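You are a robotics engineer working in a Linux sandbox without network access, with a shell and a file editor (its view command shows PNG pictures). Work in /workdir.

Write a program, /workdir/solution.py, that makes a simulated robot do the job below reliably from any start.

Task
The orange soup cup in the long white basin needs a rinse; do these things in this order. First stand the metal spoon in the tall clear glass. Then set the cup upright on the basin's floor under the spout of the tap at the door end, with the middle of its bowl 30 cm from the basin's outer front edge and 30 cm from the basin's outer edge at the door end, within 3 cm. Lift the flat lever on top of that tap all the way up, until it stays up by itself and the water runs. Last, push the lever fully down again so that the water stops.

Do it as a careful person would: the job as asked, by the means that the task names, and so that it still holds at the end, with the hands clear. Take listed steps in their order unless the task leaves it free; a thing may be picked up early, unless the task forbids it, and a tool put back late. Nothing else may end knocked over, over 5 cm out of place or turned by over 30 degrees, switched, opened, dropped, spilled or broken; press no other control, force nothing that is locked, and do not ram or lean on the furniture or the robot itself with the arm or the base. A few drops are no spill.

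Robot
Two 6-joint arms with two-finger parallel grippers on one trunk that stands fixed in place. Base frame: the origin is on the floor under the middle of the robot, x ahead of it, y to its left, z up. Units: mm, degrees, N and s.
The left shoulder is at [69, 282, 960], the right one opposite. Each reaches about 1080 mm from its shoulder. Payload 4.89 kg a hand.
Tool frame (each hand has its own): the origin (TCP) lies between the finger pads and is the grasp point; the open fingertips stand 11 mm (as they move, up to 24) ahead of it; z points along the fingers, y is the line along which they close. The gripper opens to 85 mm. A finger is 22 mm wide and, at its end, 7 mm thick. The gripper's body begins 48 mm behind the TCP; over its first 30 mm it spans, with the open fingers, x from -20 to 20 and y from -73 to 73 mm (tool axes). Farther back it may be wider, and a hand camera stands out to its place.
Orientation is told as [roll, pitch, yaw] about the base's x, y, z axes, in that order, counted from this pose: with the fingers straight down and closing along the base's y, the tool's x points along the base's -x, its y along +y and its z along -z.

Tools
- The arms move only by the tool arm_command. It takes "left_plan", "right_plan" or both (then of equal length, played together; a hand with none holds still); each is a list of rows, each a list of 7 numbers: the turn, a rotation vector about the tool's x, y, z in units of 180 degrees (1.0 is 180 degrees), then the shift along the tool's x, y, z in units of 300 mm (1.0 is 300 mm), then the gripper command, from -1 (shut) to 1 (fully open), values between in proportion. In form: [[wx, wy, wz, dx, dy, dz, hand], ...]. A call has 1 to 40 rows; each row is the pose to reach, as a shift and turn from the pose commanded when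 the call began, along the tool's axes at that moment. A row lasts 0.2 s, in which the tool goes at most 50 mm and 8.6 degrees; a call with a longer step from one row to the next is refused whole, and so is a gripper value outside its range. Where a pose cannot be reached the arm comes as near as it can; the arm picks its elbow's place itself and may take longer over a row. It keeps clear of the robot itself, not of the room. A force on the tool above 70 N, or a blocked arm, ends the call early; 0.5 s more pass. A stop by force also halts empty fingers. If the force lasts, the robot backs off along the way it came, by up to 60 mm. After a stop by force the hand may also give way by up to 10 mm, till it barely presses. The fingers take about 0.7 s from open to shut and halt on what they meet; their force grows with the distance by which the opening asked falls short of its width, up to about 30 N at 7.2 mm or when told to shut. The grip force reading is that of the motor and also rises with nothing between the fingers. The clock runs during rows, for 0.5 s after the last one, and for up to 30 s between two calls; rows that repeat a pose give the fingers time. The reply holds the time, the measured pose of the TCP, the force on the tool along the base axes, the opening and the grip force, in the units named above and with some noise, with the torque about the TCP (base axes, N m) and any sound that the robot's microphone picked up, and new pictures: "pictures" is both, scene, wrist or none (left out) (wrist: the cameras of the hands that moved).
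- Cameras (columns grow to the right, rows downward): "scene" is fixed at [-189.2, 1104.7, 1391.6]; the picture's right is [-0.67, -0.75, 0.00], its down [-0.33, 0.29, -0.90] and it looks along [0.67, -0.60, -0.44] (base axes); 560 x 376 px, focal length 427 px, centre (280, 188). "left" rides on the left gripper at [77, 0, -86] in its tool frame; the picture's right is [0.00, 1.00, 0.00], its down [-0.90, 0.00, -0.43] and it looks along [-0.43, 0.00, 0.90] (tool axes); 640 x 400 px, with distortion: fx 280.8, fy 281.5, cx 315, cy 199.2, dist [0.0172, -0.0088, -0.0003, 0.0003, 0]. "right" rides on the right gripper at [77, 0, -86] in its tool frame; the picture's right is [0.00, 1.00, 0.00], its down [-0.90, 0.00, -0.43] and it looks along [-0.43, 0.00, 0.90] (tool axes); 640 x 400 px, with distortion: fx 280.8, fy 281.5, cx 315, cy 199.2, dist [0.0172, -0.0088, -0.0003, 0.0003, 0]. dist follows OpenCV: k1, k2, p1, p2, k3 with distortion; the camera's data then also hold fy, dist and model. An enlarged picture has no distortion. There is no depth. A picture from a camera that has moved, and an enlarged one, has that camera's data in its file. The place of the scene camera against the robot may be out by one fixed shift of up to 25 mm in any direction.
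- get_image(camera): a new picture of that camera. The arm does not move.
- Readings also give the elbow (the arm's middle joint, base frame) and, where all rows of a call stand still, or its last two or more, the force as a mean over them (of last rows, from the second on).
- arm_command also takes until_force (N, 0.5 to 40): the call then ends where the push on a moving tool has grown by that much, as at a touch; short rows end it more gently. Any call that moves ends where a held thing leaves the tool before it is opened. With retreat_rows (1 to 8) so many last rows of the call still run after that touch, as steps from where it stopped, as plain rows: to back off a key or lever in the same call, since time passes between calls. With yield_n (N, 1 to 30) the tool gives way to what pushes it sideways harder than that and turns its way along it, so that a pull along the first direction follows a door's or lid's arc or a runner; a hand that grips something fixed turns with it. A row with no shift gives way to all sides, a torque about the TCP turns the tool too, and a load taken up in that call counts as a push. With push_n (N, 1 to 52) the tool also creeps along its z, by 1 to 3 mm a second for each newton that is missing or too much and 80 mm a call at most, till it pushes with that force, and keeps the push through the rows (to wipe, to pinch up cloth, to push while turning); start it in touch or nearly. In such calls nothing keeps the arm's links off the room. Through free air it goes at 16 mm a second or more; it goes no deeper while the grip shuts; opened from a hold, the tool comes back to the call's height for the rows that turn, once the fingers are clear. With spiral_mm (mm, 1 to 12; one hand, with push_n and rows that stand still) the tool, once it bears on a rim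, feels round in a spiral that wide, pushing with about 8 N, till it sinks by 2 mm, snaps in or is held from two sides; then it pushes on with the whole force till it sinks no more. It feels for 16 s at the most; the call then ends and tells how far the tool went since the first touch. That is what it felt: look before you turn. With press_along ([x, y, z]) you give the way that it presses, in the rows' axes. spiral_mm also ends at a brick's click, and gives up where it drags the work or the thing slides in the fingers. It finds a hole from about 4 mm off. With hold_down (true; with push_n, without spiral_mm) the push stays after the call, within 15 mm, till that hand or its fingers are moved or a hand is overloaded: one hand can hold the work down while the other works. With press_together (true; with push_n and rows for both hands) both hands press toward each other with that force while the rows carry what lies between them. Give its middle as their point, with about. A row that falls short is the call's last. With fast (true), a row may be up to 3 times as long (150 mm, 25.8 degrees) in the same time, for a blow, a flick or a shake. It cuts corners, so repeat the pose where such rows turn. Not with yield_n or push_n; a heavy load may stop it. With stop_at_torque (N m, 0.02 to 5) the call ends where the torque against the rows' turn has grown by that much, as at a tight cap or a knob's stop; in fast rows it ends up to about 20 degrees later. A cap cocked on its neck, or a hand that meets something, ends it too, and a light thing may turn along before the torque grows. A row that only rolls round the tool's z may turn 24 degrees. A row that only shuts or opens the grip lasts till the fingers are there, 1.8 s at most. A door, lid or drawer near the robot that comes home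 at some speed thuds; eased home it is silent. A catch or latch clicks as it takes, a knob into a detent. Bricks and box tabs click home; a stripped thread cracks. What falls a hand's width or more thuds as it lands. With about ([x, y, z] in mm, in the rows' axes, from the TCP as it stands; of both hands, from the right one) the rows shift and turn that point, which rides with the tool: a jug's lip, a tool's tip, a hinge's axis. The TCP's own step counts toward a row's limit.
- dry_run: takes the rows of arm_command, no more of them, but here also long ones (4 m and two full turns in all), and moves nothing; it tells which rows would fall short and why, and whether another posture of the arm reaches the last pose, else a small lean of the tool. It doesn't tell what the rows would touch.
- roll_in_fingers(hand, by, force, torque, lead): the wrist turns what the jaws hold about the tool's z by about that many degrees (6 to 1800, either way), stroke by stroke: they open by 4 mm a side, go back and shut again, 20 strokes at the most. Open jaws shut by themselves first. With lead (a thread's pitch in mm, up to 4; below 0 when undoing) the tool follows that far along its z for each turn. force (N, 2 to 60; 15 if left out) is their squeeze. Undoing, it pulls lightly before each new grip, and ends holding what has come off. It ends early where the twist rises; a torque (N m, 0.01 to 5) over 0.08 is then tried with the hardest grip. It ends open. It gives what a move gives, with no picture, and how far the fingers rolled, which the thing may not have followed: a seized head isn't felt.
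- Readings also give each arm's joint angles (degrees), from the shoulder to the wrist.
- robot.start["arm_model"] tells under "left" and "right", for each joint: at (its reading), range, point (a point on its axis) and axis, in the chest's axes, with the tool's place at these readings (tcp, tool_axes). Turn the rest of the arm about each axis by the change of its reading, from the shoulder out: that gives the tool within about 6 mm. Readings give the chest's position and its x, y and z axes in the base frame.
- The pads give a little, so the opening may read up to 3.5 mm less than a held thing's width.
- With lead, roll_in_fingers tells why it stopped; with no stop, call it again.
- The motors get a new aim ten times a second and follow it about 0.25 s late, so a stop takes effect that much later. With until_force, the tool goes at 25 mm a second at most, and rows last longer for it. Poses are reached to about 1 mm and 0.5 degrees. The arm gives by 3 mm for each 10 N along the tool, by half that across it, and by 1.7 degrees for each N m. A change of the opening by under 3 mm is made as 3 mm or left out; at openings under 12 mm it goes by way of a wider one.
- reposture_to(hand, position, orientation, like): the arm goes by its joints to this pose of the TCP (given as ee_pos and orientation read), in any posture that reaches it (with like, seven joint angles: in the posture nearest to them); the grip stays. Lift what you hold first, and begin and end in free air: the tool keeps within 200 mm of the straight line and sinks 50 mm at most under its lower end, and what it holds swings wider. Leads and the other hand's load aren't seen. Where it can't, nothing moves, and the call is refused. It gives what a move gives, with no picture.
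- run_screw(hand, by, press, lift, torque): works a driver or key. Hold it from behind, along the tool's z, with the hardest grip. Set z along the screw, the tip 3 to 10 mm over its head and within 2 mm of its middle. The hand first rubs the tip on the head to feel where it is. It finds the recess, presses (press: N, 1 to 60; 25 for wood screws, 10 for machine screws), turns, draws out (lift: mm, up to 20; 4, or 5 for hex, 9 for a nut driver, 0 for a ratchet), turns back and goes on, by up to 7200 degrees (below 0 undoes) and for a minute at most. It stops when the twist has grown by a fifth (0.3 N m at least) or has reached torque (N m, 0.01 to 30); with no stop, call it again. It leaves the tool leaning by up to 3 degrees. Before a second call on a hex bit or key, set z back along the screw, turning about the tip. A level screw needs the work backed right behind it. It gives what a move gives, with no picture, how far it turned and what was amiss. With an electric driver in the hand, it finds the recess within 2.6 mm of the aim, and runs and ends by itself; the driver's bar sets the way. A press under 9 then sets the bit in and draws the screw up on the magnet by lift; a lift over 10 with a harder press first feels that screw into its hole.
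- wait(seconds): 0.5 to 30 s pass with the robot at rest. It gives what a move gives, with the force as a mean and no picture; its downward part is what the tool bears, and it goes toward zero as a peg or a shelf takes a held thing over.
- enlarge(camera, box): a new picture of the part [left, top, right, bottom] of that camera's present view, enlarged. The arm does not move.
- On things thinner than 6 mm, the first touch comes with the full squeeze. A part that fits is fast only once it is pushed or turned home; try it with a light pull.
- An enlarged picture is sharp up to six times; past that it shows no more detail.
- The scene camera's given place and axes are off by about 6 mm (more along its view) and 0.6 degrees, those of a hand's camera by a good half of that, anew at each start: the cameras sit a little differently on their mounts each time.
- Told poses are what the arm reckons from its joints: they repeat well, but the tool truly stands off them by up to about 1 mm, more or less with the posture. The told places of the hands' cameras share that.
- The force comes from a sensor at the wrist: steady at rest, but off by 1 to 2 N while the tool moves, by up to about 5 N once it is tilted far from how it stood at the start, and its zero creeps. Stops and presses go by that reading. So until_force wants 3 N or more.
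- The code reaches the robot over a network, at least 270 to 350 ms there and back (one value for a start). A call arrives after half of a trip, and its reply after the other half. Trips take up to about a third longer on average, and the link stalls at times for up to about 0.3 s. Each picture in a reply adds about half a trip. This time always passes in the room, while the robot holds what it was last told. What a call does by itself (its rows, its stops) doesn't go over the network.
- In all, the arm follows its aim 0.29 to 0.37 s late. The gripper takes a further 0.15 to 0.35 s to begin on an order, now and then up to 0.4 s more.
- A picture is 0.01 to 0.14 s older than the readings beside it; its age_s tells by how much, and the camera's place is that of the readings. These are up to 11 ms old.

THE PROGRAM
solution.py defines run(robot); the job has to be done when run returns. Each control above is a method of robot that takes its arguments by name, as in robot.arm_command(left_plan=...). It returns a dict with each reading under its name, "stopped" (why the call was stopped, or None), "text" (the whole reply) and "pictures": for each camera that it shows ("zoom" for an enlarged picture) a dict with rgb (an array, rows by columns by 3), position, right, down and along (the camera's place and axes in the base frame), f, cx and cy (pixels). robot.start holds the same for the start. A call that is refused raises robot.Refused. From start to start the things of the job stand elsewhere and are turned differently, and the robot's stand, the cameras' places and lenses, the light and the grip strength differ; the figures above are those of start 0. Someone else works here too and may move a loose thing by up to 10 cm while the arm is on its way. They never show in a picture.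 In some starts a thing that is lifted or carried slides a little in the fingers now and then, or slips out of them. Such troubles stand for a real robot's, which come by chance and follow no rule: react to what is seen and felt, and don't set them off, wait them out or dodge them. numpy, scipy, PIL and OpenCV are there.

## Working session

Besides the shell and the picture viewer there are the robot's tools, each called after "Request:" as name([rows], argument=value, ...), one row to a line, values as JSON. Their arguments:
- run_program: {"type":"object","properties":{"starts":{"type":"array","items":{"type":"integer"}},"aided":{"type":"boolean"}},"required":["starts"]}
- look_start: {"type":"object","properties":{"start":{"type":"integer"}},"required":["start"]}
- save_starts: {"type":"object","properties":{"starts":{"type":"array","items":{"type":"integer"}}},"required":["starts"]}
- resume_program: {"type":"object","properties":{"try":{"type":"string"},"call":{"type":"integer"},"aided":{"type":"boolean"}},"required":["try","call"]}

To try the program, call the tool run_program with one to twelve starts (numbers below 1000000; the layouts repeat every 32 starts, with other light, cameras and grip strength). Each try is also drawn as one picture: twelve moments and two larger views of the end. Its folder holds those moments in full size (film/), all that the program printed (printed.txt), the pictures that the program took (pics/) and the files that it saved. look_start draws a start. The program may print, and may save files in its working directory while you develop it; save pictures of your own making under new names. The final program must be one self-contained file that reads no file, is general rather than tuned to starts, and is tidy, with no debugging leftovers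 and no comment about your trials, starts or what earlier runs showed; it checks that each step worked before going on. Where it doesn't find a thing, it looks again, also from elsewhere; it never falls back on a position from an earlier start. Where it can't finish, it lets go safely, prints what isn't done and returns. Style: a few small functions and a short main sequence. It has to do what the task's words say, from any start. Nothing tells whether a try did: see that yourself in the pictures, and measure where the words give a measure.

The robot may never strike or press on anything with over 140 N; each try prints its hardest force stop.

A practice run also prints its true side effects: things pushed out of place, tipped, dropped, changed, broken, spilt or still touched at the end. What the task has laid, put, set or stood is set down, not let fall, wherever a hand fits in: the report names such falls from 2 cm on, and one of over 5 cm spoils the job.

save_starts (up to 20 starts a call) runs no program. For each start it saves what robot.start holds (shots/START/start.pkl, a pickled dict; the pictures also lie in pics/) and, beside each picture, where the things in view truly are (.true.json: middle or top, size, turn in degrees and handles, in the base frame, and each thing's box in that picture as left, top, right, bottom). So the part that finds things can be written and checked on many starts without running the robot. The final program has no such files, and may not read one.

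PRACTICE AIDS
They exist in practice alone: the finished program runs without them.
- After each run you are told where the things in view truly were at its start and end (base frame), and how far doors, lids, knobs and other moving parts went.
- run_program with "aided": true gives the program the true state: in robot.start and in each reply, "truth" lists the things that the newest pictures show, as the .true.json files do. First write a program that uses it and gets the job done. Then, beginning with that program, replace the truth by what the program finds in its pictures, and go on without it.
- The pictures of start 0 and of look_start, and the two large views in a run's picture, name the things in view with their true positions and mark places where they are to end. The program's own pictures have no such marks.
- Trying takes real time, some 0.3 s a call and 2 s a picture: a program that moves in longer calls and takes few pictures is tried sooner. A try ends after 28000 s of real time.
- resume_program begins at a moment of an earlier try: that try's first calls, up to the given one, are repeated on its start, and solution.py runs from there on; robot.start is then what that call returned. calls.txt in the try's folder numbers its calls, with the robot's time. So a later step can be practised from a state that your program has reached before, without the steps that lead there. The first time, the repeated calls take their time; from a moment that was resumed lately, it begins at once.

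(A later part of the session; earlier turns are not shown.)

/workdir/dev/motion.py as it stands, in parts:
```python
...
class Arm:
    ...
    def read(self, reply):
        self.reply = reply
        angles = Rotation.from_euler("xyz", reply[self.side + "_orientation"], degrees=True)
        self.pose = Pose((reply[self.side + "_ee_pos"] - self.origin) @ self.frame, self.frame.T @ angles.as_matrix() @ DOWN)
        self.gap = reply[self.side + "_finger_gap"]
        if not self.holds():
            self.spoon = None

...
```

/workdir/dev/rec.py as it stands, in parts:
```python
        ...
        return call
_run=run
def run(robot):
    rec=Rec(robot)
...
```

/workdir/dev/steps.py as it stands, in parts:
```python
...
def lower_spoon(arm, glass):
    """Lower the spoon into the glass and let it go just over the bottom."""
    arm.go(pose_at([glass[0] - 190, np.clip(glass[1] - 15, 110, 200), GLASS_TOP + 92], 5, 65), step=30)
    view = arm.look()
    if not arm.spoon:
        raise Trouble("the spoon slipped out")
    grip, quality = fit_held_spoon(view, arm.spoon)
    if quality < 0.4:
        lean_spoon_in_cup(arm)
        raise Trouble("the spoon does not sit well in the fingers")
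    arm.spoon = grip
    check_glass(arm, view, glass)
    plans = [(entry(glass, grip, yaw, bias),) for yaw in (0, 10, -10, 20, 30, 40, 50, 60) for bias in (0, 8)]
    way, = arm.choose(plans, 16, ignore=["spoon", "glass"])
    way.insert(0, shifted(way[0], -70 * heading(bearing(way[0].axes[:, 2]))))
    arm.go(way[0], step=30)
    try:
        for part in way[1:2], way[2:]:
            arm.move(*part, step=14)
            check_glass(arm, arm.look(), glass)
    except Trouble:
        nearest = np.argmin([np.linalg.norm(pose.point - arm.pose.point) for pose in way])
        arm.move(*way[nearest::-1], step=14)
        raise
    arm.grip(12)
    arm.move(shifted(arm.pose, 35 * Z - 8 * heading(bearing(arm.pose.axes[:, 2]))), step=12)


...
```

View /tmp/m.png

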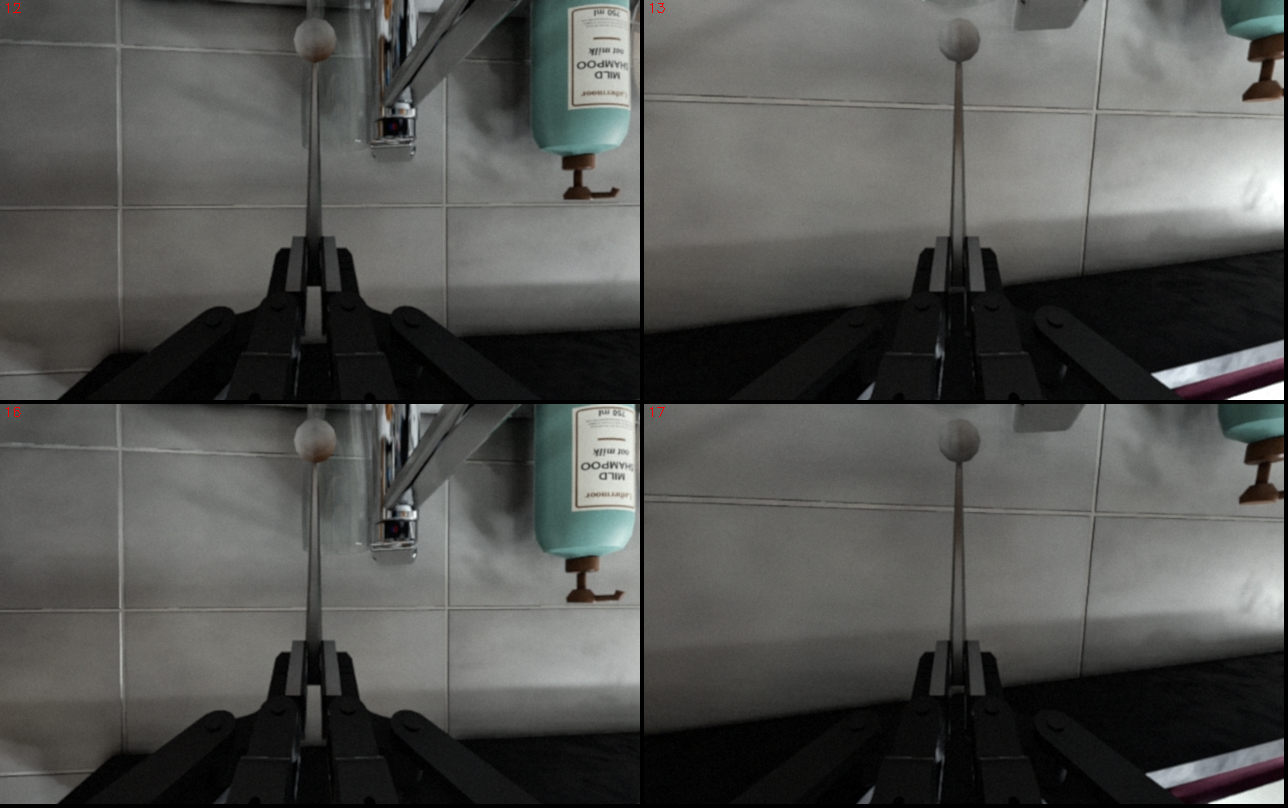

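```bash
cd /workdir && grep -h "## moved" runs/*/log.txt | sort | uniq | head -20; grep -l "## moved" runs/*/log.txt | wc -l
python - <<'E'
s=open('dev/steps.py').read()
s=s.replace("for part in way[1:2], way[2:]:","for part in way[1:7], way[7:]:")
open('dev/steps.py','w').write(s)
r=open('dev/rec.py').read()
if 'def _wrap' not in r:
    r=r.replace("_run=run\n","""def _wrap(name):
    f=globals()[name]
    def g(*a,**k):
        import time
        t=time.process_time(); out=f(*a,**k)
        def flat(v): return [x for u in v for x in flat(u)] if isinstance(v,(tuple,list,np.ndarray)) else [None if v is None else round(float(v),2)]
        print('  =',name,flat(out),'cpu',round(time.process_time()-t,1))
        return out
    globals()[name]=g
for _n in [n for n in list(globals()) if n.startswith('fit_')]+['work_lever']: _wrap(_n)
_run=run
""")
open('dev/rec.py','w').write(r)
E
cat dev/motion.py dev/vision.py dev/steps.py dev/rec.py > solution.py; python -c "import ast;ast.parse(open('solution.py').read())"; cat dev/fake.py
```

```text
   ## moved soup cup [440.0, 38.0, 740.0] -> [478.0, 120.0, 745.0] -101.0 3
   ## moved soup cup [442.0, 35.0, 736.0] -> [443.0, 41.0, 736.0] -103.0 1
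   ## moved soup cup [443.0, 41.0, 736.0] -> [440.0, 38.0, 740.0] -105.0 7
   ## moved soup cup [474.0, 67.0, 749.0] -> [475.0, 67.0, 735.0] -104.0 2
   ## moved soup cup [475.0, 115.0, 750.0] -> [476.0, 115.0, 735.0] -103.0 1
   ## moved soup cup [476.0, 116.0, 748.0] -> [476.0, 117.0, 735.0] -104.0 1
   ## moved soup cup [476.0, 117.0, 749.0] -> [476.0, 117.0, 735.0] -103.0 2
   ## moved soup cup [476.0, 117.0, 750.0] -> [476.0, 117.0, 735.0] -103.0 2
   ## moved soup cup [477.0, 133.0, 734.0] -> [479.0, 136.0, 738.0] -91.0 1
   ## moved soup cup [478.0, 115.0, 750.0] -> [477.0, 116.0, 735.0] -102.0 1
   ## moved soup cup [478.0, 120.0, 745.0] -> [478.0, 123.0, 736.0] -100.0 6
   ## moved soup cup [478.0, 123.0, 736.0] -> [478.0, 128.0, 734.0] -98.0 2
   ## moved soup cup [478.0, 128.0, 734.0] -> [477.0, 133.0, 734.0] -93.0 1
   ## moved soup cup [479.0, 136.0, 738.0] -> [481.0, 120.0, 740.0] -91.0 1
   ## moved soup cup [480.0, 66.0, 749.0] -> [479.0, 66.0, 735.0] -102.0 1
   ## moved soup cup [481.0, 120.0, 740.0] -> [481.0, 120.0, 735.0] -91.0 1
   ## moved soup cup [484.0, -38.0, 737.0] -> [485.0, -37.0, 749.0] -104.0 2
   ## moved soup cup [484.0, 12.0, 737.0] -> [485.0, 13.0, 749.0] -104.0 1
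   ## moved soup cup [484.0, 13.0, 737.0] -> [485.0, 12.0, 749.0] -103.0 1
   ## moved soup cup [484.0, 14.0, 737.0] -> [485.0, 13.0, 750.0] -103.0 2
14
# kinematic stand-in for checking plans offline (perception replaced by truth)
import sys,json,pickle,numpy as np,time,os,io,contextlib
from scipy.spatial.transform import Rotation as Rot
sys.path.insert(0,'/workdir/dev');from u import true_of,corner
D=np.diag([-1.,1,-1])
SRC=''.join(open(f'/workdir/dev/{n}.py').read() for n in('motion','vision','steps'))
def hd(a,r=0): a,r=np.radians([a,r]);return np.array([np.cos(a)*np.cos(r),np.sin(a)*np.cos(r),np.sin(r)])
class Fake:
    class Refused(Exception): pass
    def __init__(s,n,verbose=False,spoon=None,cup=None,glass=None):
        s.start=pickle.load(open(f'/workdir/shots/{n}/start.pkl','rb'));s.r=dict(s.start);s.r['pictures']={};s.r['text']='';s.verbose=verbose
        T=true_of(n);s.c=corner(n);s.glass=np.array(T['tall glass']['centre'])-s.c;s.glass[2]=968
        if glass is not None: s.glass=np.array(glass,float)
        s.cup=np.array([315.2,197,772]) if cup is None else np.array(cup,float);s.handle=-108
        s.spoon=(np.array([288.,114,802]),np.array([.26,.75,-.61])/np.linalg.norm([.26,.75,-.61])) if spoon is None else spoon
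        if cup is not None and spoon is None: s.spoon=(s.spoon[0]+s.cup-[315.2,197,772],s.spoon[1])
        s.held=None;s.inglass=False;s.lift=0;s.calls=0;s.pics=0;s.log=[];s.track=[]
        g=s.g={};exec(SRC,g)
        g['fit_basin']=lambda view,*a:(np.array([*(s.c-s.arm.origin)[:2],0]),.5)
        g['fit_mount']=lambda v:(np.zeros(3),.5)
        g['fit_cup']=lambda v:(s.cup.copy(),.5)
        g['cup_handle']=lambda v,c:c+80*hd(s.handle)
        g['fit_glass']=lambda v,near=None:(s.glass.copy(),.5)
        g['fit_spoon']=lambda v:(s.spoon,.5)
        g['fit_standing_spoon']=lambda v,gl:(None,.5*s.inglass)
        g['fit_held_spoon']=lambda v,grip:(s.slid(grip),1)
        g['fit_lever']=lambda v:(g['Lever'](471,309.4,22,s.lift),.6)
        g['fit_stream']=lambda v:(None,.4*(s.lift>3))
        g['masked']=lambda a,v:v
        A=g['Arm'];init=A.__init__
        def ini(a,robot,side):
            init(a,robot,side)
            if side=='left': s.arm=a
        A.__init__=ini;s.slide=(0,0)
    def slid(s,grip):
        g=s.g;sl,an=s.slide
        return g['Grip'](grip.end+15*g['in_tool'](grip.angle)+(sl-15)*g['in_tool'](grip.angle+an),grip.angle+an,grip.roll)
    def pose(s,side='left'): return np.array(s.r[side+'_ee_pos']),Rot.from_euler('xyz',s.r[side+'_orientation'],degrees=True).as_matrix()@D
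    def arm_command(s,**kw):
        s.calls+=1;s.r['stopped']=None
        for side in('left','right'):
            if side+'_plan' not in kw: continue
            rows=np.array(kw[side+'_plan']);assert 1<=len(rows)<=40,len(rows)
            P=np.vstack([np.zeros(3),rows[:,3:6]*300]);Rr=Rot.from_rotvec(np.vstack([np.zeros(3),rows[:,:3]*np.pi]))
            assert np.linalg.norm(np.diff(P,axis=0),axis=1).max()<=50 and np.degrees((Rr[:-1].inv()*Rr[1:]).magnitude()).max()<=8.6,np.degrees((Rr[:-1].inv()*Rr[1:]).magnitude())
            p0,R0=s.pose(side);k=len(rows)
            if side=='left' and kw.get('until_force') in (15,40):
                up=(R0@P[-1])[2]>0;k=max(1,int(len(rows)*0.68));s.lift=28 if up else 0;s.r['stopped']='as much as was asked'
            if side=='left' and kw.get('until_force')==5 and s.held=='cup':
                k=min(k,4);s.r['stopped']='as much as was asked'
            p,R=p0+R0@P[k],R0@Rr[k].as_matrix()
            s.r[side+'_ee_pos']=p.round(1).tolist();s.r[side+'_orientation']=Rot.from_matrix(R@D).as_euler('xyz',degrees=True).round(2).tolist()
            op=(rows[-1,6]+1)*42.5;s.r['t']=round(s.r['t']+.2*k+.85,1)
            if side=='left':
                s.track+=[(p0+R0@P[i]-s.c,R0@Rr[i].as_matrix(),op,s.held) for i in range(1,k+1)]
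                q=p-s.c
                if s.held=='spoon': s.spoon=(q+R@s.rel[0],R@s.rel[1])
                if s.held=='cup': s.cup=s.cup+(p-p0)*[1,1,0]
                if op==0 and not s.held:
                    v=q+15*R[:,2]-s.spoon[0]
                    if not s.inglass and np.linalg.norm(np.cross(v,s.spoon[1]))<6 and 0<v@s.spoon[1]<40: s.held='spoon';s.rel=((s.spoon[0]-q)@R,s.spoon[1]@R)
                    elif abs(np.linalg.norm((q-s.cup)[:2])-56)<6 and abs(q[2]-772)<10: s.held='cup'
                if op>0 and s.held:
                    if s.held=='spoon':
                        tip=s.spoon[0]+157*s.spoon[1];s.inglass=np.linalg.norm((tip-s.glass)[:2])<20 and tip[2]<850
                        s.log.append(f"spoon let go end {s.spoon[0].round()} tip {tip.round()} rel glass {(tip-s.glass).round()} ori {np.round(s.r['left_orientation'])}")
                    s.held=None
            s.r[side+'_finger_gap']=7 if (side=='left' and s.held) else op
        if s.verbose: print('  .',s.r['t'],(s.pose()[0]-s.c).round(),np.round(s.r['left_orientation']),s.r['left_finger_gap'],len(rows),{k:v for k,v in kw.items() if 'plan' not in k})
        return dict(s.r)
    def get_image(s,camera):
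        s.r['t']+=.5;s.pics+=1
        p0=s.start['pictures']['left'];R0=Rot.from_euler('xyz',s.start['left_orientation'],degrees=True).as_matrix()@D;p,R=s.pose();M=R@R0.T
        pic=dict(p0,rgb=np.zeros((8,8,3),np.uint8),position=p+M@(np.array(p0['position'])-s.start['left_ee_pos']),**{k:M@p0[k] for k in('right','down','along')})
        if s.verbose: print('  # pic')
        return {'pictures':{camera:pic}}
    def play(s):
        f=io.StringIO()
        if s.verbose: s.g['run'](s)
        else:
            with contextlib.redirect_stdout(f): s.g['run'](s)
        return f.getvalue().strip().split('\n')
if __name__=='__main__':
    for n in map(int,sys.argv[1:]):
        t=time.time();f=Fake(n,len(sys.argv)==2);out=f.play()
        print(n,f.c[:2],f.glass[:2],f.r['t'],f.calls,f.pics,round(time.time()-t,1),[o[:50] for o in out[:3]],f.log,f.cup.round())
```

Request:
run_program(starts=[40,99,110], aided=true)

```text
start 40: the program ran to its end; ended at 266 s after 133 calls; force stops 0; side effects: none; picture: runs/017_start40/film.png
truly, at the start (base frame, mm): spoon middle [488.0, 1.0, 755.0], turned 71.0 degrees; tall glass middle [635.0, 69.0, 873.0], turned 179.0 degrees; soup cup middle [489.0, 9.0, 736.0], turned -108.0 degrees; trough basin top [410.0, 450.0, 697.0], turned -180.0 degrees; right basin tap lever middle [622.0, 128.0, 976.0], turned to -0.0 degrees (shut 0.0, open 28.0); wet wipes pack middle [623.0, 365.0, 1263.0], turned -90.0 degrees; toothbrush cup middle [622.0, -88.0, 1287.0], turned -172.0 degrees; toothbrush middle [634.0, -86.0, 1331.0], turned 50.0 degrees; mild shampoo pump middle [638.0, 364.0, 1019.0], slid to -0.0 (shut 0.0, open 14.0); toothbrush middle [644.0, -75.0, 1330.0], turned 9.0 degrees; door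 handle middle [524.0, -359.0, 1061.0], turned to -0.0 degrees (shut 0.0, open 35.0); cream tin middle [622.0, 45.0, 1237.0], turned 180.0 degrees; cream tin lid middle [622.0, 45.0, 1249.0], turned 180.0 degrees; hand soap pump middle [637.0, 497.0, 974.0], slid to -0.0 (shut 0.0, open 14.0); right basin tap temperature knob middle [640.0, 135.0, 951.0], turned to -22.0 degrees (shut -50.0, open 50.0); mild shampoo bottle middle [642.0, 362.0, 885.0], turned -88.0 degrees
truly, at the end (base frame, mm): spoon middle [646.0, 82.0, 872.0], turned -130.0 degrees; tall glass middle [635.0, 69.0, 873.0], turned 179.0 degrees; soup cup middle [475.0, 125.0, 734.0], turned -103.0 degrees; trough basin top [410.0, 450.0, 697.0], turned -180.0 degrees; right basin tap lever middle [622.0, 129.0, 976.0], turned to -0.0 degrees (shut 0.0, open 28.0); right basin tap temperature knob middle [640.0, 135.0, 951.0], turned to -17.2 degrees (shut -50.0, open 50.0); cream tin middle [622.0, 45.0, 1237.0], turned 180.0 degrees; cream tin lid middle [622.0, 45.0, 1249.0], turned 180.0 degrees; door handle middle [524.0, -359.0, 1061.0], turned to -0.0 degrees (shut 0.0, open 35.0); mild shampoo pump middle [638.0, 364.0, 1019.0], slid to -0.0 (shut 0.0, open 14.0); toothbrush cup middle [622.0, -88.0, 1287.0], turned -172.0 degrees; toothbrush middle [634.0, -86.0, 1331.0], turned 50.0 degrees; toothbrush middle [644.0, -75.0, 1330.0], turned 9.0 degrees; mild shampoo bottle middle [642.0, 362.0, 885.0], turned -88.0 degrees; wet wipes pack middle [623.0, 365.0, 1263.0], turned -90.0 degrees; bathroom door middle [544.0, -619.0, 1007.0], turned to 85.6 degrees (shut 0.0, open 88.0)
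truly, parts that move: right basin tap lever turns from 0 (shut) to 28 (open) degrees: -0 at the start, -0 to 28 on the way, -0 at the end; mild shampoo pump slides from 0 (shut) to 14 (open) mm: -0 at the start, -0 to -0 on the way, -0 at the end; door handle turns from 0 (shut) to 35 (open) degrees: -0 at the start, -0 to -0 on the way, -0 at the end; hand soap pump slides from 0 (shut) to 14 (open) mm: -0 at the start, -0 to -0 on the way, -0 at the end; right basin tap temperature knob turns from -50 (shut) to 50 (open) degrees: -22 at the start, -22.2 to -17.1 on the way, -17.2 at the end; bathroom door turns from 0 (shut) to 88 (open) degrees: 85.6 at the start, 85.6 to 85.6 on the way, 85.6 at the end; vanity upper right drawer slides from 0 (shut) to 370 (open) mm: 0 at the start, 0 to 0 on the way, 0 at the end

start 99: the program ran to its end; ended at 218 s after 105 calls; force stops 0; side effects: none; picture: runs/017_start99/film.png
truly, at the start (base frame, mm): spoon middle [538.0, -49.0, 755.0], turned 71.0 degrees; tall glass middle [712.0, -181.0, 873.0], turned 71.0 degrees; soup cup middle [539.0, -41.0, 736.0], turned -108.0 degrees; trough basin top [460.0, 400.0, 697.0], turned 180.0 degrees; right basin tap lever middle [672.0, 78.0, 976.0], turned to -0.0 degrees (shut 0.0, open 28.0); toothbrush cup middle [672.0, -138.0, 1287.0], turned -172.0 degrees; door handle middle [573.0, -409.0, 1061.0], turned to -0.0 degrees (shut 0.0, open 35.0); toothbrush middle [684.0, -137.0, 1331.0], turned 50.0 degrees; toothbrush middle [694.0, -126.0, 1330.0], turned 9.0 degrees; wet wipes pack middle [673.0, 315.0, 1263.0], turned -90.0 degrees; cream tin middle [672.0, -5.0, 1237.0], turned 180.0 degrees; cream tin lid middle [672.0, -5.0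, 1249.0], turned 180.0 degrees; mild shampoo pump middle [688.0, 314.0, 1019.0], slid to -0.0 (shut 0.0, open 14.0); right basin tap temperature knob middle [690.0, 85.0, 951.0], turned to -22.0 degrees (shut -50.0, open 50.0)
truly, at the end (base frame, mm): spoon middle [698.0, -180.0, 872.0], turned -1.0 degrees; tall glass middle [712.0, -181.0, 873.0], turned 71.0 degrees; soup cup middle [526.0, 67.0, 734.0], turned -104.0 degrees; trough basin top [460.0, 400.0, 697.0], turned 180.0 degrees; right basin tap lever middle [673.0, 77.0, 976.0], turned to -0.0 degrees (shut 0.0, open 28.0); right basin tap temperature knob middle [690.0, 85.0, 951.0], turned to -24.8 degrees (shut -50.0, open 50.0); cream tin middle [672.0, -5.0, 1237.0], turned 180.0 degrees; cream tin lid middle [672.0, -5.0, 1249.0], turned 180.0 degrees; door handle middle [573.0, -409.0, 1061.0], turned to -0.0 degrees (shut 0.0, open 35.0); mild shampoo pump middle [688.0, 314.0, 1019.0], slid to -0.0 (shut 0.0, open 14.0); toothbrush cup middle [672.0, -138.0, 1287.0], turned -172.0 degrees; toothbrush middle [684.0, -137.0, 1331.0], turned 50.0 degrees; mild shampoo bottle middle [692.0, 312.0, 885.0], turned -88.0 degrees; toothbrush middle [694.0, -126.0, 1330.0], turned 9.0 degrees; wet wipes pack middle [673.0, 315.0, 1263.0], turned -90.0 degrees; hand soap pump middle [687.0, 447.0, 974.0], slid to -0.0 (shut 0.0, open 14.0)
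truly, parts that move: right basin tap lever turns from 0 (shut) to 28 (open) degrees: -0 at the start, -0 to 28 on the way, -0 at the end; door handle turns from 0 (shut) to 35 (open) degrees: -0 at the start, -0 to -0 on the way, -0 at the end; mild shampoo pump slides from 0 (shut) to 14 (open) mm: -0 at the start, -0 to -0 on the way, -0 at the end; right basin tap temperature knob turns from -50 (shut) to 50 (open) degrees: -22 at the start, -24.9 to -22 on the way, -24.8 at the end; vanity upper right drawer slides from 0 (shut) to 370 (open) mm: 0 at the start, 0 to 0 on the way, 0 at the end; hand soap pump slides from 0 (shut) to 14 (open) mm: -0 at the start, -0 to -0 on the way, -0 at the end

start 110: the program ran to its end; ended at 209 s after 99 calls; force stops 1, the hardest at 82 N; side effects: none; picture: runs/017_start110/film.png
truly, at the start (base frame, mm): spoon middle [538.0, 1.0, 755.0], turned 71.0 degrees; tall glass middle [685.0, -82.0, 873.0], turned -105.0 degrees; soup cup middle [539.0, 9.0, 736.0], turned -108.0 degrees; trough basin top [460.0, 450.0, 697.0], turned -180.0 degrees; right basin tap lever middle [672.0, 128.0, 976.0], turned to -0.0 degrees (shut 0.0, open 28.0); toothbrush cup middle [672.0, -88.0, 1287.0], turned -172.0 degrees; door handle middle [574.0, -359.0, 1061.0], turned to -0.0 degrees (shut 0.0, open 35.0); cream tin middle [672.0, 45.0, 1237.0], turned 180.0 degrees; cream tin lid middle [672.0, 45.0, 1249.0], turned 180.0 degrees; wet wipes pack middle [673.0, 365.0, 1263.0], turned -90.0 degrees; right basin tap temperature knob middle [690.0, 135.0, 951.0], turned to -22.0 degrees (shut -50.0, open 50.0)
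truly, at the end (base frame, mm): spoon middle [672.0, -81.0, 871.0], turned 1.0 degrees; tall glass middle [685.0, -82.0, 873.0], turned -105.0 degrees; soup cup middle [526.0, 115.0, 734.0], turned -101.0 degrees; trough basin top [460.0, 450.0, 697.0], turned -180.0 degrees; right basin tap lever middle [673.0, 127.0, 976.0], turned to -0.0 degrees (shut 0.0, open 28.0); right basin tap temperature knob middle [690.0, 135.0, 951.0], turned to -25.3 degrees (shut -50.0, open 50.0); cream tin middle [672.0, 45.0, 1237.0], turned 180.0 degrees; cream tin lid middle [672.0, 45.0, 1249.0], turned 180.0 degrees; door handle middle [574.0, -359.0, 1061.0], turned to -0.0 degrees (shut 0.0, open 35.0); mild shampoo pump middle [688.0, 364.0, 1019.0], slid to -0.0 (shut 0.0, open 14.0); toothbrush cup middle [672.0, -88.0, 1287.0], turned -172.0 degrees; mild shampoo bottle middle [692.0, 362.0, 885.0], turned -88.0 degrees; wet wipes pack middle [673.0, 365.0, 1263.0], turned -90.0 degrees; hand soap pump middle [687.0, 497.0, 974.0], slid to -0.0 (shut 0.0, open 14.0); bathroom door middle [594.0, -619.0, 1007.0], turned to 85.6 degrees (shut 0.0, open 88.0)
truly, parts that move: right basin tap lever turns from 0 (shut) to 28 (open) degrees: -0 at the start, -0 to 28 on the way, -0 at the end; door handle turns from 0 (shut) to 35 (open) degrees: -0 at the start, -0 to -0 on the way, -0 at the end; right basin tap temperature knob turns from -50 (shut) to 50 (open) degrees: -22 at the start, -25.9 to -22 on the way, -25.3 at the end; bathroom door turns from 0 (shut) to 88 (open) degrees: 85.6 at the start, 85.6 to 85.6 on the way, 85.6 at the end; mild shampoo pump slides from 0 (shut) to 14 (open) mm: -0 at the start, -0 to -0 on the way, -0 at the end; vanity upper right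 drawer slides from 0 (shut) to 370 (open) mm: 0 at the start, 0 to 0 on the way, 0 at the end; hand soap pump slides from 0 (shut) to 14 (open) mm: -0 at the start, -0 to -0 on the way, -0 at the end
```

```bash
cd /workdir && sed -n '/fit_held/,$p' runs/017_start110/log.txt | cut -c1-260
```

```text
  = fit_held_spoon [-5.29, 0.0, 5.74, 39.82, 0.0, 0.72] cpu 0.0
  = fit_glass [456.19, 90.51, 968.0, 0.24] cpu 0.0
  = fit_glass [477.91, 87.0, 968.0, 0.25] cpu 0.1
  . arm 58.7 [525.5, -82.9, 1122.8] [0.6, -71.5, -0.6] F [-4.3, -0.8, -0.9] gap 6.8 elb 166.9 -67.8  
  . arm 62.7 [637.8, -82.2, 1037.7] [-0.7, -60.5, 0.5] F [-4.5, -0.7, 0.2] gap 6.8 elb 232.2 -67.8  
  # pic 13 
  = fit_glass [456.03, 89.68, 968.0, 0.28] cpu 0.0
  = fit_glass [475.04, 86.03, 968.0, 0.3] cpu 0.1
  . arm 65.9 [682.4, -82.0, 967.7] [0.2, -39.7, 0.0] F [-3.0, -1.3, 1.3] gap 6.8 elb 262.0 -67.8  
  # pic 14 
  = fit_glass [464.22, 88.58, 968.0, 0.31] cpu 0.0
  = fit_glass [464.24, 88.6, 968.0, 0.31] cpu 0.1
  . arm 68.8 [682.3, -82.1, 967.9] [0.2, -39.7, 0.0] F [-3.0, -1.1, 1.3] gap 12.0 elb 262.0 -67.8  
  . arm 70.4 [674.6, -82.4, 1003.0] [0.2, -39.7, 0.0] F [-2.8, -1.1, -0.6] gap 12.0 elb 247.2 -67.8  
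  . arm 72.4 [518.5, -121.7, 1024.5] [0.2, -48.3, 17.6] F [-1.9, -0.8, -0.4] gap 12.0 elb 179.8 -67.8  
  . arm 74.6 [518.9, -121.3, 1024.9] [0.3, -48.2, 17.5] F [-1.7, -0.8, -0.7] gap 85.2 elb 179.8 -67.8  
  # pic 15 
  . arm 77.5 [519.0, 22.5, 1024.9] [-0.3, -48.1, -9.7] F [-3.4, -1.0, 0.2] gap 85.2 elb 121.0 -67.8  
  # pic 16 
  = fit_glass [457.49, 89.89, 968.0, 0.41] cpu 0.1
  = fit_standing_spoon [-34.41, 0.62, -0.92, 1.22, 0.39] cpu 0.3
  . arm 81.0 [499.1, 48.2, 1000.1] [0.1, 0.1, -0.3] F [-1.3, 0.1, -0.1] gap 85.2 elb 138.1 -67.8  
  # pic 17 
  = fit_cup [313.16, 199.56, 772.0, 0.43] cpu 0.1
  . arm 83.7 [499.2, 48.1, 1000.1] [0.1, 0.1, -0.3] F [-1.5, 0.3, 0.2] gap 39.6 elb 138.1 -67.8  
  . arm 87.9 [486.0, -11.3, 827.5] [-0.1, -35.0, 89.9] F [-0.2, -0.3, -0.7] gap 40.0 elb 261.3 -67.8  
  # pic 18 
  = fit_cup [316.33, 197.98, 772.0, 0.44] cpu 0.1
  . arm 89.9 [486.5, 9.5, 798.8] [0.0, -35.0, 89.9] F [0.4, -1.4, -0.5] gap 40.0 elb 266.9 -67.8  
  . arm 92.2 [486.1, 28.3, 770.4] [0.0, -35.0, 89.9] F [0.2, 0.3, -0.9] gap 39.6 elb 274.9 -67.8  
   ## moved soup cup [539.0, 9.0, 736.0] -> [538.0, 14.0, 737.0] -102.0 1
  . arm 94.2 [486.0, 28.3, 770.5] [0.2, -34.9, 89.7] F [-0.7, 0.1, 0.1] gap 8.4 elb 274.9 -67.8  
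   ## moved soup cup [538.0, 14.0, 737.0] -> [537.0, 15.0, 748.0] -102.0 1
  . arm 95.8 [485.7, 29.2, 781.7] [0.2, -35.0, 89.7] F [-0.1, -0.4, -4.1] gap 8.4 elb 271.0 -67.8  
   ## moved soup cup [537.0, 15.0, 748.0] -> [526.0, 115.0, 749.0] -101.0 1
  . arm 101.0 [473.8, 128.5, 782.9] [-0.2, -35.2, 90.5] F [0.4, 0.0, -3.7] gap 8.4 elb 252.0 -67.8  
   ## moved soup cup [526.0, 115.0, 749.0] -> [526.0, 116.0, 735.0] -102.0 1
  . arm 103.3 [473.4, 129.5, 768.4] [-0.2, -35.2, 90.5] F [0.3, 0.2, -3.0] gap 8.4 elb 260.1 -67.8 stopped in row 7 (left hand): the force on the tool changed by as much as was asked; the c 
  . arm 104.8 [474.0, 128.3, 768.6] [-0.2, -35.2, 90.5] F [0.4, 0.3, -0.2] gap 29.6 elb 260.1 -67.8  
  . arm 106.7 [473.0, 88.1, 825.9] [-0.4, -35.2, 90.4] F [0.1, -0.6, -1.1] gap 29.6 elb 237.0 -67.8  
  . arm 110.9 [499.6, 48.7, 999.9] [-0.1, 0.3, -0.3] F [-0.6, 0.4, 0.7] gap 29.6 elb 139.1 -67.8  
  . arm 112.9 [499.5, 48.6, 1000.1] [-0.1, 0.3, -0.2] F [-0.8, 0.4, 0.8] gap 85.2 elb 138.0 -67.8  
  # pic 19 
  = fit_cup [296.99, 304.62, 772.0, 0.44] cpu 0.1
  . arm 115.7 [529.2, 88.7, 1040.1] [-0.2, -20.2, 22.0] F [-1.5, -0.7, 0.5] gap 85.2 elb 102.0 -67.8  
  # pic 20 
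  . arm 120.4 [544.4, 93.0, 1045.0] [20.6, 0.9, -82.9] F [-1.6, -1.1, 0.8] gap 85.2 elb 99.1 -67.8  
  . arm 124.0 [559.7, 98.2, 1049.8] [-0.1, 22.3, -180.0] F [-2.4, -1.0, -0.4] gap 85.2 elb 98.0 -67.8  
  # pic 21 
  = fit_lever [471.62, 314.34, 23.51, 0.15, 0.6] cpu 0.2
  . arm 127.7 [559.4, 98.1, 1049.8] [-0.1, 22.3, -179.8] F [-2.4, -0.9, -0.1] gap 0.0 elb 96.9 -67.8  
  . arm 132.1 [558.1, 89.4, 1003.4] [50.0, 2.8, -73.8] F [-3.0, -1.1, 0.0] gap 0.0 elb 154.1 -67.8  
  . arm 136.3 [558.5, 80.0, 959.3] [-0.3, -78.0, 23.8] F [-3.6, -0.1, -1.7] gap 0.0 elb 268.1 -67.8  
  . arm 138.1 [603.4, 100.1, 959.9] [0.4, -78.0, 23.2] F [-4.2, -1.0, -1.7] gap 0.0 elb 289.9 -67.8  
  . arm 143.8 [614.9, 104.2, 1007.3] [1.8, -77.7, 21.3] F [-4.2, -1.3, -3.5] gap 0.0 elb 267.0 -67.8 stopped in row 24 (left hand): the force on the tool changed by as much as was asked; the  
  . arm 145.3 [570.6, 85.9, 1019.4] [-2.1, -78.3, 25.6] F [-4.1, -0.2, -2.4] gap 0.0 elb 241.0 -67.8  
  = work_lever [28.36] cpu 0.1
  . arm 148.0 [529.2, 88.1, 1040.4] [0.0, -20.1, 21.6] F [-1.3, -0.1, 0.9] gap 0.0 elb 103.1 -67.8  
  # pic 22 
  = fit_stream [302.54, 301.54, 4.0, 0.33] cpu 0.0
  . arm 149.9 [528.5, 87.7, 1039.2] [0.0, -20.1, 22.1] F [-1.3, -0.5, 0.5] gap 0.0 elb 103.1 -67.8  
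  . arm 151.9 [528.6, 87.7, 1039.2] [0.0, -20.1, 22.1] F [-1.2, -0.9, 0.6] gap 85.2 elb 103.1 -67.8  
  # pic 23 
  . arm 156.2 [545.2, 93.1, 1045.4] [20.5, 1.1, -82.7] F [-1.9, -0.5, 0.2] gap 85.2 elb 99.9 -67.8  
  . arm 159.9 [558.8, 98.0, 1050.0] [0.1, 22.1, 179.9] F [-1.7, -1.0, 0.9] gap 85.2 elb 97.0 -67.8  
  # pic 24 
  = fit_lever [479.22, 315.44, 22.69, 17.75, 0.5] cpu 0.2
  . arm 163.0 [558.7, 98.7, 1049.5] [0.2, 22.1, -180.0] F [-0.7, -0.5, 0.6] gap 0.0 elb 97.0 -67.8  
  . arm 167.0 [575.7, 96.3, 1052.6] [35.2, 2.5, -77.9] F [-1.9, -0.8, -0.1] gap 0.0 elb 116.0 -67.8  
  . arm 171.0 [591.1, 94.4, 1054.8] [0.3, -50.1, 22.5] F [-3.1, -1.4, -0.6] gap 0.0 elb 147.0 -67.8  
  . arm 172.8 [614.7, 99.8, 1050.1] [-0.9, -48.6, 22.4] F [-55.3, -24.8, 17.0] gap 0.0 elb 160.1 -67.8  
  . arm 174.2 [619.9, 102.2, 1051.8] [-0.7, -48.4, 22.3] F [-1.5, -0.8, -1.4] gap 0.0 elb 160.1 -68.9 stopped in row 3 (left hand): the force on the tool passed its limit at 82 N (the readings ['stops so far: 1, the hardest at 82 N']
shut_tap: stopped in row 3 (left hand): the force on the tool passed its limit at 82 N (the readings are from after the stop); the commanded pose is now the measured one
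  . arm 176.0 [528.2, 88.6, 1039.9] [0.1, -19.8, 21.7] F [-1.1, -0.7, 0.2] gap 0.0 elb 101.9 -68.1  ['stops so far: 1, the hardest at 82 N']
  . arm 178.1 [528.3, 88.6, 1039.8] [0.1, -19.7, 21.6] F [-1.1, -0.5, 0.5] gap 85.2 elb 102.9 -68.1  ['stops so far: 1, the hardest at 82 N']
  # pic 25 
  . arm 182.5 [544.8, 93.4, 1045.5] [20.7, 0.9, -82.9] F [-1.4, -0.2, 0.7] gap 85.2 elb 99.0 -68.1  ['stops so far: 1, the hardest at 82 N']
  . arm 186.1 [559.4, 97.6, 1049.7] [-0.2, 21.9, -179.9] F [-2.0, -0.9, 0.3] gap 85.2 elb 99.1 -68.1  ['stops so far: 1, the hardest at 82 N']
  # pic 26 
  = fit_lever [473.76, 315.26, 26.37, 22.09, 0.62] cpu 0.2
  . arm 189.0 [559.4, 97.5, 1049.7] [-0.1, 21.9, -179.7] F [-1.9, -0.6, 0.0] gap 0.0 elb 99.1 -68.1  ['stops so far: 1, the hardest at 82 N']
  . arm 193.0 [576.3, 93.2, 1056.5] [35.4, 3.2, -75.9] F [-2.3, -0.9, 0.3] gap 0.0 elb 119.1 -68.1  ['stops so far: 1, the hardest at 82 N']
  . arm 197.0 [594.5, 89.3, 1063.8] [-0.3, -49.8, 26.7] F [-2.2, -1.4, -1.2] gap 0.0 elb 150.0 -68.1  ['stops so far: 1, the hardest at 82 N']
  . arm 198.8 [633.6, 109.2, 1044.9] [-0.2, -49.9, 26.6] F [-2.6, -1.0, 0.2] gap 0.0 elb 175.9 -68.1  ['stops so far: 1, the hardest at 82 N']
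  . arm 204.2 [619.2, 102.0, 1007.5] [0.1, -50.4, 25.9] F [-0.8, -1.2, 2.7] gap 0.0 elb 189.1 -68.1 stopped in row 23 (left hand): the force on the tool changed by as much as was asked; the  ['stops so far: 1, the hardest at 82 N']
  . arm 206.0 [576.6, 80.0, 1019.9] [0.3, -49.5, 26.2] F [-1.2, -1.3, -0.1] gap 0.0 elb 162.0 -68.1  ['stops so far: 1, the hardest at 82 N']
  = work_lever [0.67] cpu 0.1
  . arm 208.0 [528.8, 88.8, 1040.4] [-0.2, -20.3, 21.7] F [-1.6, -1.3, 0.5] gap 0.0 elb 101.9 -68.1  ['stops so far: 1, the hardest at 82 N']
  # pic 27 
  = fit_stream [285.67, 312.23, 4.0, 0.04] cpu 0.0
Done: the spoon stands in the glass, the cup is rinsed and the tap is shut.
```

```bash
cd /workdir && for s in 40 99; do echo == $s; grep -v '^  \. \|# pic' runs/017_start$s/log.txt | cut -c1-200; done; sed -n '/fit_lever/,$p' runs/017_start40/log.txt | cut -c1-200 | grep -v '# pic'
```

```text
== 40
  = fit_basin [180.83, -177.27, 0.01, 0.45] cpu 0.3
  = fit_mount [4.78, 1.03, 2.37, 0.53] cpu 0.1
  = fit_basin [-0.1, 7.13, -0.14, 0.4] cpu 0.0
  = fit_glass [452.99, 240.63, 968.0, 0.2] cpu 0.1
  = fit_standing_spoon [-10.08, -29.19, 12.69, -8.0, 0.11] cpu 0.3
  = fit_cup [312.83, 198.14, 772.0, 0.45] cpu 0.1
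  = fit_spoon [287.95, 112.18, 799.77, 0.26, 0.76, -0.59, 0.39] cpu 1.1
  = fit_spoon [287.41, 112.64, 799.68, 0.26, 0.77, -0.58, 0.51] cpu 1.0
stand_spoon: stopped in row 5 (left hand): the held thing left the tool; the commanded pose is now the measured one
  = fit_glass [453.38, 240.63, 968.0, 0.19] cpu 0.1
  = fit_standing_spoon [-6.28, -25.46, 3.04, -17.44, 0.13] cpu 0.3
  = fit_cup [312.31, 198.0, 772.0, 0.44] cpu 0.1
  = fit_spoon [292.0, 110.66, 798.63, 0.2, 0.79, -0.58, 0.38] cpu 1.0
  = fit_spoon [290.99, 113.84, 802.13, 0.21, 0.78, -0.58, 0.49] cpu 1.0
  = fit_held_spoon [-4.78, 0.0, 6.06, 39.13, 0.0, 0.57] cpu 0.1
  = fit_glass [449.45, 239.94, 968.0, 0.14] cpu 0.0
  = fit_glass [484.84, 241.23, 968.0, 0.17] cpu 0.1
  = fit_glass [460.93, 244.19, 968.0, 0.19] cpu 0.0
  = fit_glass [490.65, 257.05, 968.0, 0.21] cpu 0.1
  = fit_glass [450.76, 239.82, 968.0, 0.14] cpu 0.0
  = fit_glass [428.19, 222.05, 968.0, 0.18] cpu 0.1
  = fit_glass [454.09, 240.52, 968.0, 0.18] cpu 0.1
  = fit_standing_spoon [17.47, 22.78, 2.19, -1.36, 0.51] cpu 0.4
  = fit_cup [312.93, 197.44, 772.0, 0.44] cpu 0.1
   ## moved soup cup [489.0, 9.0, 736.0] -> [491.0, 60.0, 736.0] -109.0 0
  = fit_cup [313.29, 248.1, 772.0, 0.28] cpu 0.1
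place_cup: the cup is not where it was
  = fit_cup [313.0, 249.51, 772.0, 0.45] cpu 0.1
  = fit_cup [312.14, 247.52, 772.0, 0.39] cpu 0.1
   ## moved soup cup [490.0, 61.0, 736.0] -> [490.0, 66.0, 736.0] -103.0 1
   ## moved soup cup [490.0, 66.0, 736.0] -> [490.0, 66.0, 747.0] -103.0 2
   ## moved soup cup [490.0, 66.0, 747.0] -> [478.0, 119.0, 747.0] -102.0 2
   ## moved soup cup [478.0, 119.0, 747.0] -> [478.0, 119.0, 735.0] -102.0 2
  = fit_cup [297.86, 309.26, 772.0, 0.46] cpu 0.1
  = fit_lever [469.05, 311.56, 23.2, 0.0, 0.59] cpu 0.2
  = work_lever [28.43] cpu 0.1
  = fit_stream [295.8, 296.29, 4.0, 0.51] cpu 0.0
  = fit_lever [471.4, 312.52, 24.96, 25.27, 0.63] cpu 0.2
  = fit_lever [469.41, 310.12, 18.06, 27.7, 0.68] cpu 0.2
  = work_lever [0.32] cpu 0.2
  = fit_stream [299.14, 317.56, 2.0, 0.04] cpu 0.0
Done: the spoon stands in the glass, the cup is rinsed and the tap is shut.
== 99
  = fit_basin [230.46, -219.32, -0.17, 0.51] cpu 0.3
  = fit_mount [0.8, -0.4, -1.63, 0.52] cpu 0.1
  = fit_basin [-1.0, -0.37, -0.07, 0.5] cpu 0.0
  = fit_glass [482.96, 41.39, 968.0, 0.51] cpu 0.1
  = fit_standing_spoon [-11.76, -25.03, 0.44, -16.66, 0.17] cpu 0.3
  = fit_cup [312.91, 199.73, 772.0, 0.44] cpu 0.1
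  = fit_spoon [286.4, 114.74, 803.19, 0.26, 0.76, -0.59, 0.35] cpu 1.1
  = fit_spoon [287.39, 113.75, 798.36, 0.26, 0.79, -0.56, 0.53] cpu 1.0
  = fit_held_spoon [-6.94, 0.0, 5.3, 43.17, 0.0, 0.8] cpu 0.1
  = fit_glass [484.43, 41.2, 968.0, 0.55] cpu 0.0
  = fit_glass [482.23, 41.8, 968.0, 0.55] cpu 0.1
  = fit_glass [484.38, 41.5, 968.0, 0.48] cpu 0.0
  = fit_glass [487.01, 41.24, 968.0, 0.48] cpu 0.1
  = fit_glass [477.73, 38.74, 968.0, 0.45] cpu 0.0
  = fit_glass [477.07, 38.97, 968.0, 0.46] cpu 0.1
  = fit_glass [482.79, 41.34, 968.0, 0.51] cpu 0.1
  = fit_standing_spoon [-30.49, 0.28, -0.92, -0.91, 0.32] cpu 0.2
  = fit_cup [312.7, 199.83, 772.0, 0.43] cpu 0.1
   ## moved soup cup [539.0, -41.0, 736.0] -> [539.0, 21.0, 735.0] -106.0 0
   ## moved soup cup [539.0, 21.0, 735.0] -> [537.0, 52.0, 735.0] -110.0 1
  = fit_cup [312.04, 288.84, 772.0, 0.23] cpu 0.1
place_cup: the cup is not where it was
  = fit_cup [310.76, 289.59, 772.0, 0.39] cpu 0.1
  = fit_cup [311.31, 288.61, 772.0, 0.41] cpu 0.1
   ## moved soup cup [537.0, 51.0, 735.0] -> [537.0, 56.0, 735.0] -104.0 2
   ## moved soup cup [537.0, 56.0, 735.0] -> [537.0, 56.0, 746.0] -104.0 2
   ## moved soup cup [537.0, 56.0, 746.0] -> [526.0, 67.0, 747.0] -104.0 2
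   ## moved soup cup [526.0, 67.0, 747.0] -> [526.0, 67.0, 735.0] -104.0 2
  = fit_cup [297.98, 305.92, 772.0, 0.42] cpu 0.1
  = fit_lever [471.51, 310.34, 21.57, 0.0, 0.71] cpu 0.2
  = work_lever [28.3] cpu 0.1
  = fit_stream [306.19, 305.16, 4.0, 0.51] cpu 0.0
  = fit_lever [477.92, 314.69, 20.85, 19.23, 0.64] cpu 0.2
shut_tap: the arm fell short of its pose
  = fit_lever [469.96, 313.69, 25.12, 25.97, 0.68] cpu 0.2
  = work_lever [0.46] cpu 0.1
  = fit_stream [310.85, 314.11, 2.0, -0.02] cpu 0.0
Done: the spoon stands in the glass, the cup is rinsed and the tap is shut.
  = fit_lever [469.05, 311.56, 23.2, 0.0, 0.59] cpu 0.2
  . arm 182.6 [511.7, 98.5, 1049.5] [0.1, 22.0, 179.9] F [-0.4, -0.1, -0.1] gap 0.0 elb 62.0 -67.9  ['hardest press of base, trunk or arm so far: 48 N']
  . arm 187.0 [508.9, 89.0, 1003.4] [50.0, 2.7, -74.3] F [-0.9, -0.9, 0.7] gap 0.0 elb 125.1 -67.9  ['hardest press of base, trunk or arm so far: 48 N']
  . arm 191.2 [508.4, 80.0, 958.6] [0.5, -78.0, 22.4] F [-1.1, 0.5, 0.9] gap 0.0 elb 244.0 -67.9  ['hardest press of base, trunk or arm so far: 48 N']
  . arm 193.0 [551.1, 98.3, 959.8] [1.0, -78.0, 22.5] F [-1.4, 0.2, 0.7] gap 0.0 elb 265.9 -67.9  ['hardest press of base, trunk or arm so far: 48 N']
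  . arm 198.8 [565.0, 103.7, 1006.9] [0.0, -77.7, 22.9] F [-0.9, -0.8, -1.8] gap 0.0 elb 244.0 -67.9 stopped in row 24 (left hand): the force on the tool changed by as much as was asked; the  ['hardes
  . arm 200.3 [520.4, 85.5, 1019.1] [-1.0, -78.5, 23.8] F [-1.0, 0.2, 0.8] gap 0.0 elb 217.9 -67.9  ['hardest press of base, trunk or arm so far: 48 N']
  = work_lever [28.43] cpu 0.1
  . arm 202.9 [480.6, 88.3, 1040.2] [0.2, -20.0, 22.2] F [0.2, -0.2, -0.5] gap 0.0 elb 72.0 -67.9  ['hardest press of base, trunk or arm so far: 48 N']
  = fit_stream [295.8, 296.29, 4.0, 0.51] cpu 0.0
  . arm 204.7 [481.3, 89.3, 1040.4] [-0.4, -20.0, 21.9] F [0.2, -0.7, 0.0] gap 0.0 elb 69.9 -67.9  ['hardest press of base, trunk or arm so far: 48 N']
  . arm 206.6 [481.1, 89.2, 1040.5] [-0.4, -20.0, 21.8] F [0.4, -0.1, -0.2] gap 85.1 elb 69.9 -67.9  ['hardest press of base, trunk or arm so far: 48 N']
  . arm 211.0 [496.8, 94.4, 1045.1] [20.5, 1.1, -82.9] F [-0.1, 0.0, -0.2] gap 85.1 elb 66.0 -67.9  ['hardest press of base, trunk or arm so far: 48 N']
  . arm 214.5 [512.0, 98.6, 1050.0] [0.0, 22.0, -180.0] F [-0.3, 0.0, 0.1] gap 85.1 elb 63.0 -67.9  ['hardest press of base, trunk or arm so far: 48 N']
  = fit_lever [471.4, 312.52, 24.96, 25.27, 0.63] cpu 0.2
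  . arm 217.6 [511.9, 98.7, 1050.0] [0.0, 22.0, -179.8] F [-0.2, 0.3, 0.2] gap 0.0 elb 63.0 -67.9  ['hardest press of base, trunk or arm so far: 48 N']
  . arm 221.6 [536.6, 77.4, 1044.8] [35.3, 2.7, -76.8] F [-0.3, -0.2, -0.2] gap 0.0 elb 103.9 -67.9  ['hardest press of base, trunk or arm so far: 48 N']
  . arm 225.6 [561.2, 55.0, 1039.2] [0.2, -50.1, 24.8] F [-0.5, -0.3, 0.1] gap 0.0 elb 152.1 -67.9  ['hardest press of base, trunk or arm so far: 48 N']
  . arm 229.2 [587.3, 84.9, 1022.4] [-0.4, -50.0, 25.0] F [-0.5, -2.7, 0.2] gap 0.0 elb 165.0 -67.9  ['hardest press of base, trunk or arm so far: 48 N']
  . arm 231.2 [562.0, 55.4, 1039.3] [0.4, -50.1, 24.5] F [-0.1, -0.4, 0.5] gap 0.0 elb 152.1 -67.9  ['hardest press of base, trunk or arm so far: 48 N']
  . arm 233.2 [480.6, 88.8, 1040.5] [-0.3, -19.8, 22.2] F [0.2, 0.2, 0.5] gap 0.0 elb 69.9 -67.9  ['hardest press of base, trunk or arm so far: 48 N']
  . arm 235.3 [480.9, 88.9, 1040.6] [-0.3, -19.7, 22.2] F [0.2, 0.3, -0.1] gap 85.1 elb 69.9 -67.9  ['hardest press of base, trunk or arm so far: 48 N']
  . arm 239.7 [497.0, 94.3, 1045.2] [20.4, 0.9, -82.8] F [-0.1, -0.2, 0.3] gap 85.1 elb 66.2 -67.9  ['hardest press of base, trunk or arm so far: 48 N']
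  . arm 243.2 [510.9, 98.9, 1049.8] [0.0, 22.3, 179.8] F [-0.8, -0.3, 0.2] gap 85.1 elb 61.2 -67.9  ['hardest press of base, trunk or arm so far: 48 N']
  = fit_lever [469.41, 310.12, 18.06, 27.7, 0.68] cpu 0.2
  . arm 245.9 [510.6, 99.2, 1050.3] [0.1, 22.2, 179.9] F [-0.4, -0.1, 0.7] gap 0.0 elb 61.2 -67.9  ['hardest press of base, trunk or arm so far: 48 N']
  . arm 249.9 [527.5, 101.6, 1062.3] [36.0, 0.3, -77.6] F [-1.0, -0.1, 0.5] gap 0.0 elb 74.1 -67.9  ['hardest press of base, trunk or arm so far: 48 N']
  . arm 253.7 [543.0, 103.7, 1073.8] [0.1, -50.1, 17.8] F [-0.6, 0.0, 0.6] gap 0.0 elb 100.0 -67.9  ['hardest press of base, trunk or arm so far: 48 N']
  . arm 255.4 [582.7, 117.4, 1052.1] [0.3, -50.2, 17.6] F [-0.8, -0.3, 0.3] gap 0.0 elb 130.1 -67.9  ['hardest press of base, trunk or arm so far: 48 N']
  . arm 261.2 [562.0, 109.7, 1007.0] [-0.8, -50.5, 19.0] F [0.5, -0.2, 2.5] gap 0.0 elb 147.9 -67.9 stopped in row 24 (left hand): the force on the tool changed by as much as was asked; the  ['hardest
  . arm 262.9 [517.4, 96.3, 1019.6] [0.2, -49.6, 17.7] F [-0.5, 0.1, 0.5] gap 0.0 elb 115.9 -67.9  ['hardest press of base, trunk or arm so far: 48 N']
  = work_lever [0.32] cpu 0.2
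  . arm 264.9 [481.2, 89.0, 1039.9] [0.2, -19.9, 21.4] F [0.1, 0.2, 0.0] gap 0.0 elb 71.0 -67.9  ['hardest press of base, trunk or arm so far: 48 N']
  = fit_stream [299.14, 317.56, 2.0, 0.04] cpu 0.0
Done: the spoon stands in the glass, the cup is rinsed and the tap is shut.
```

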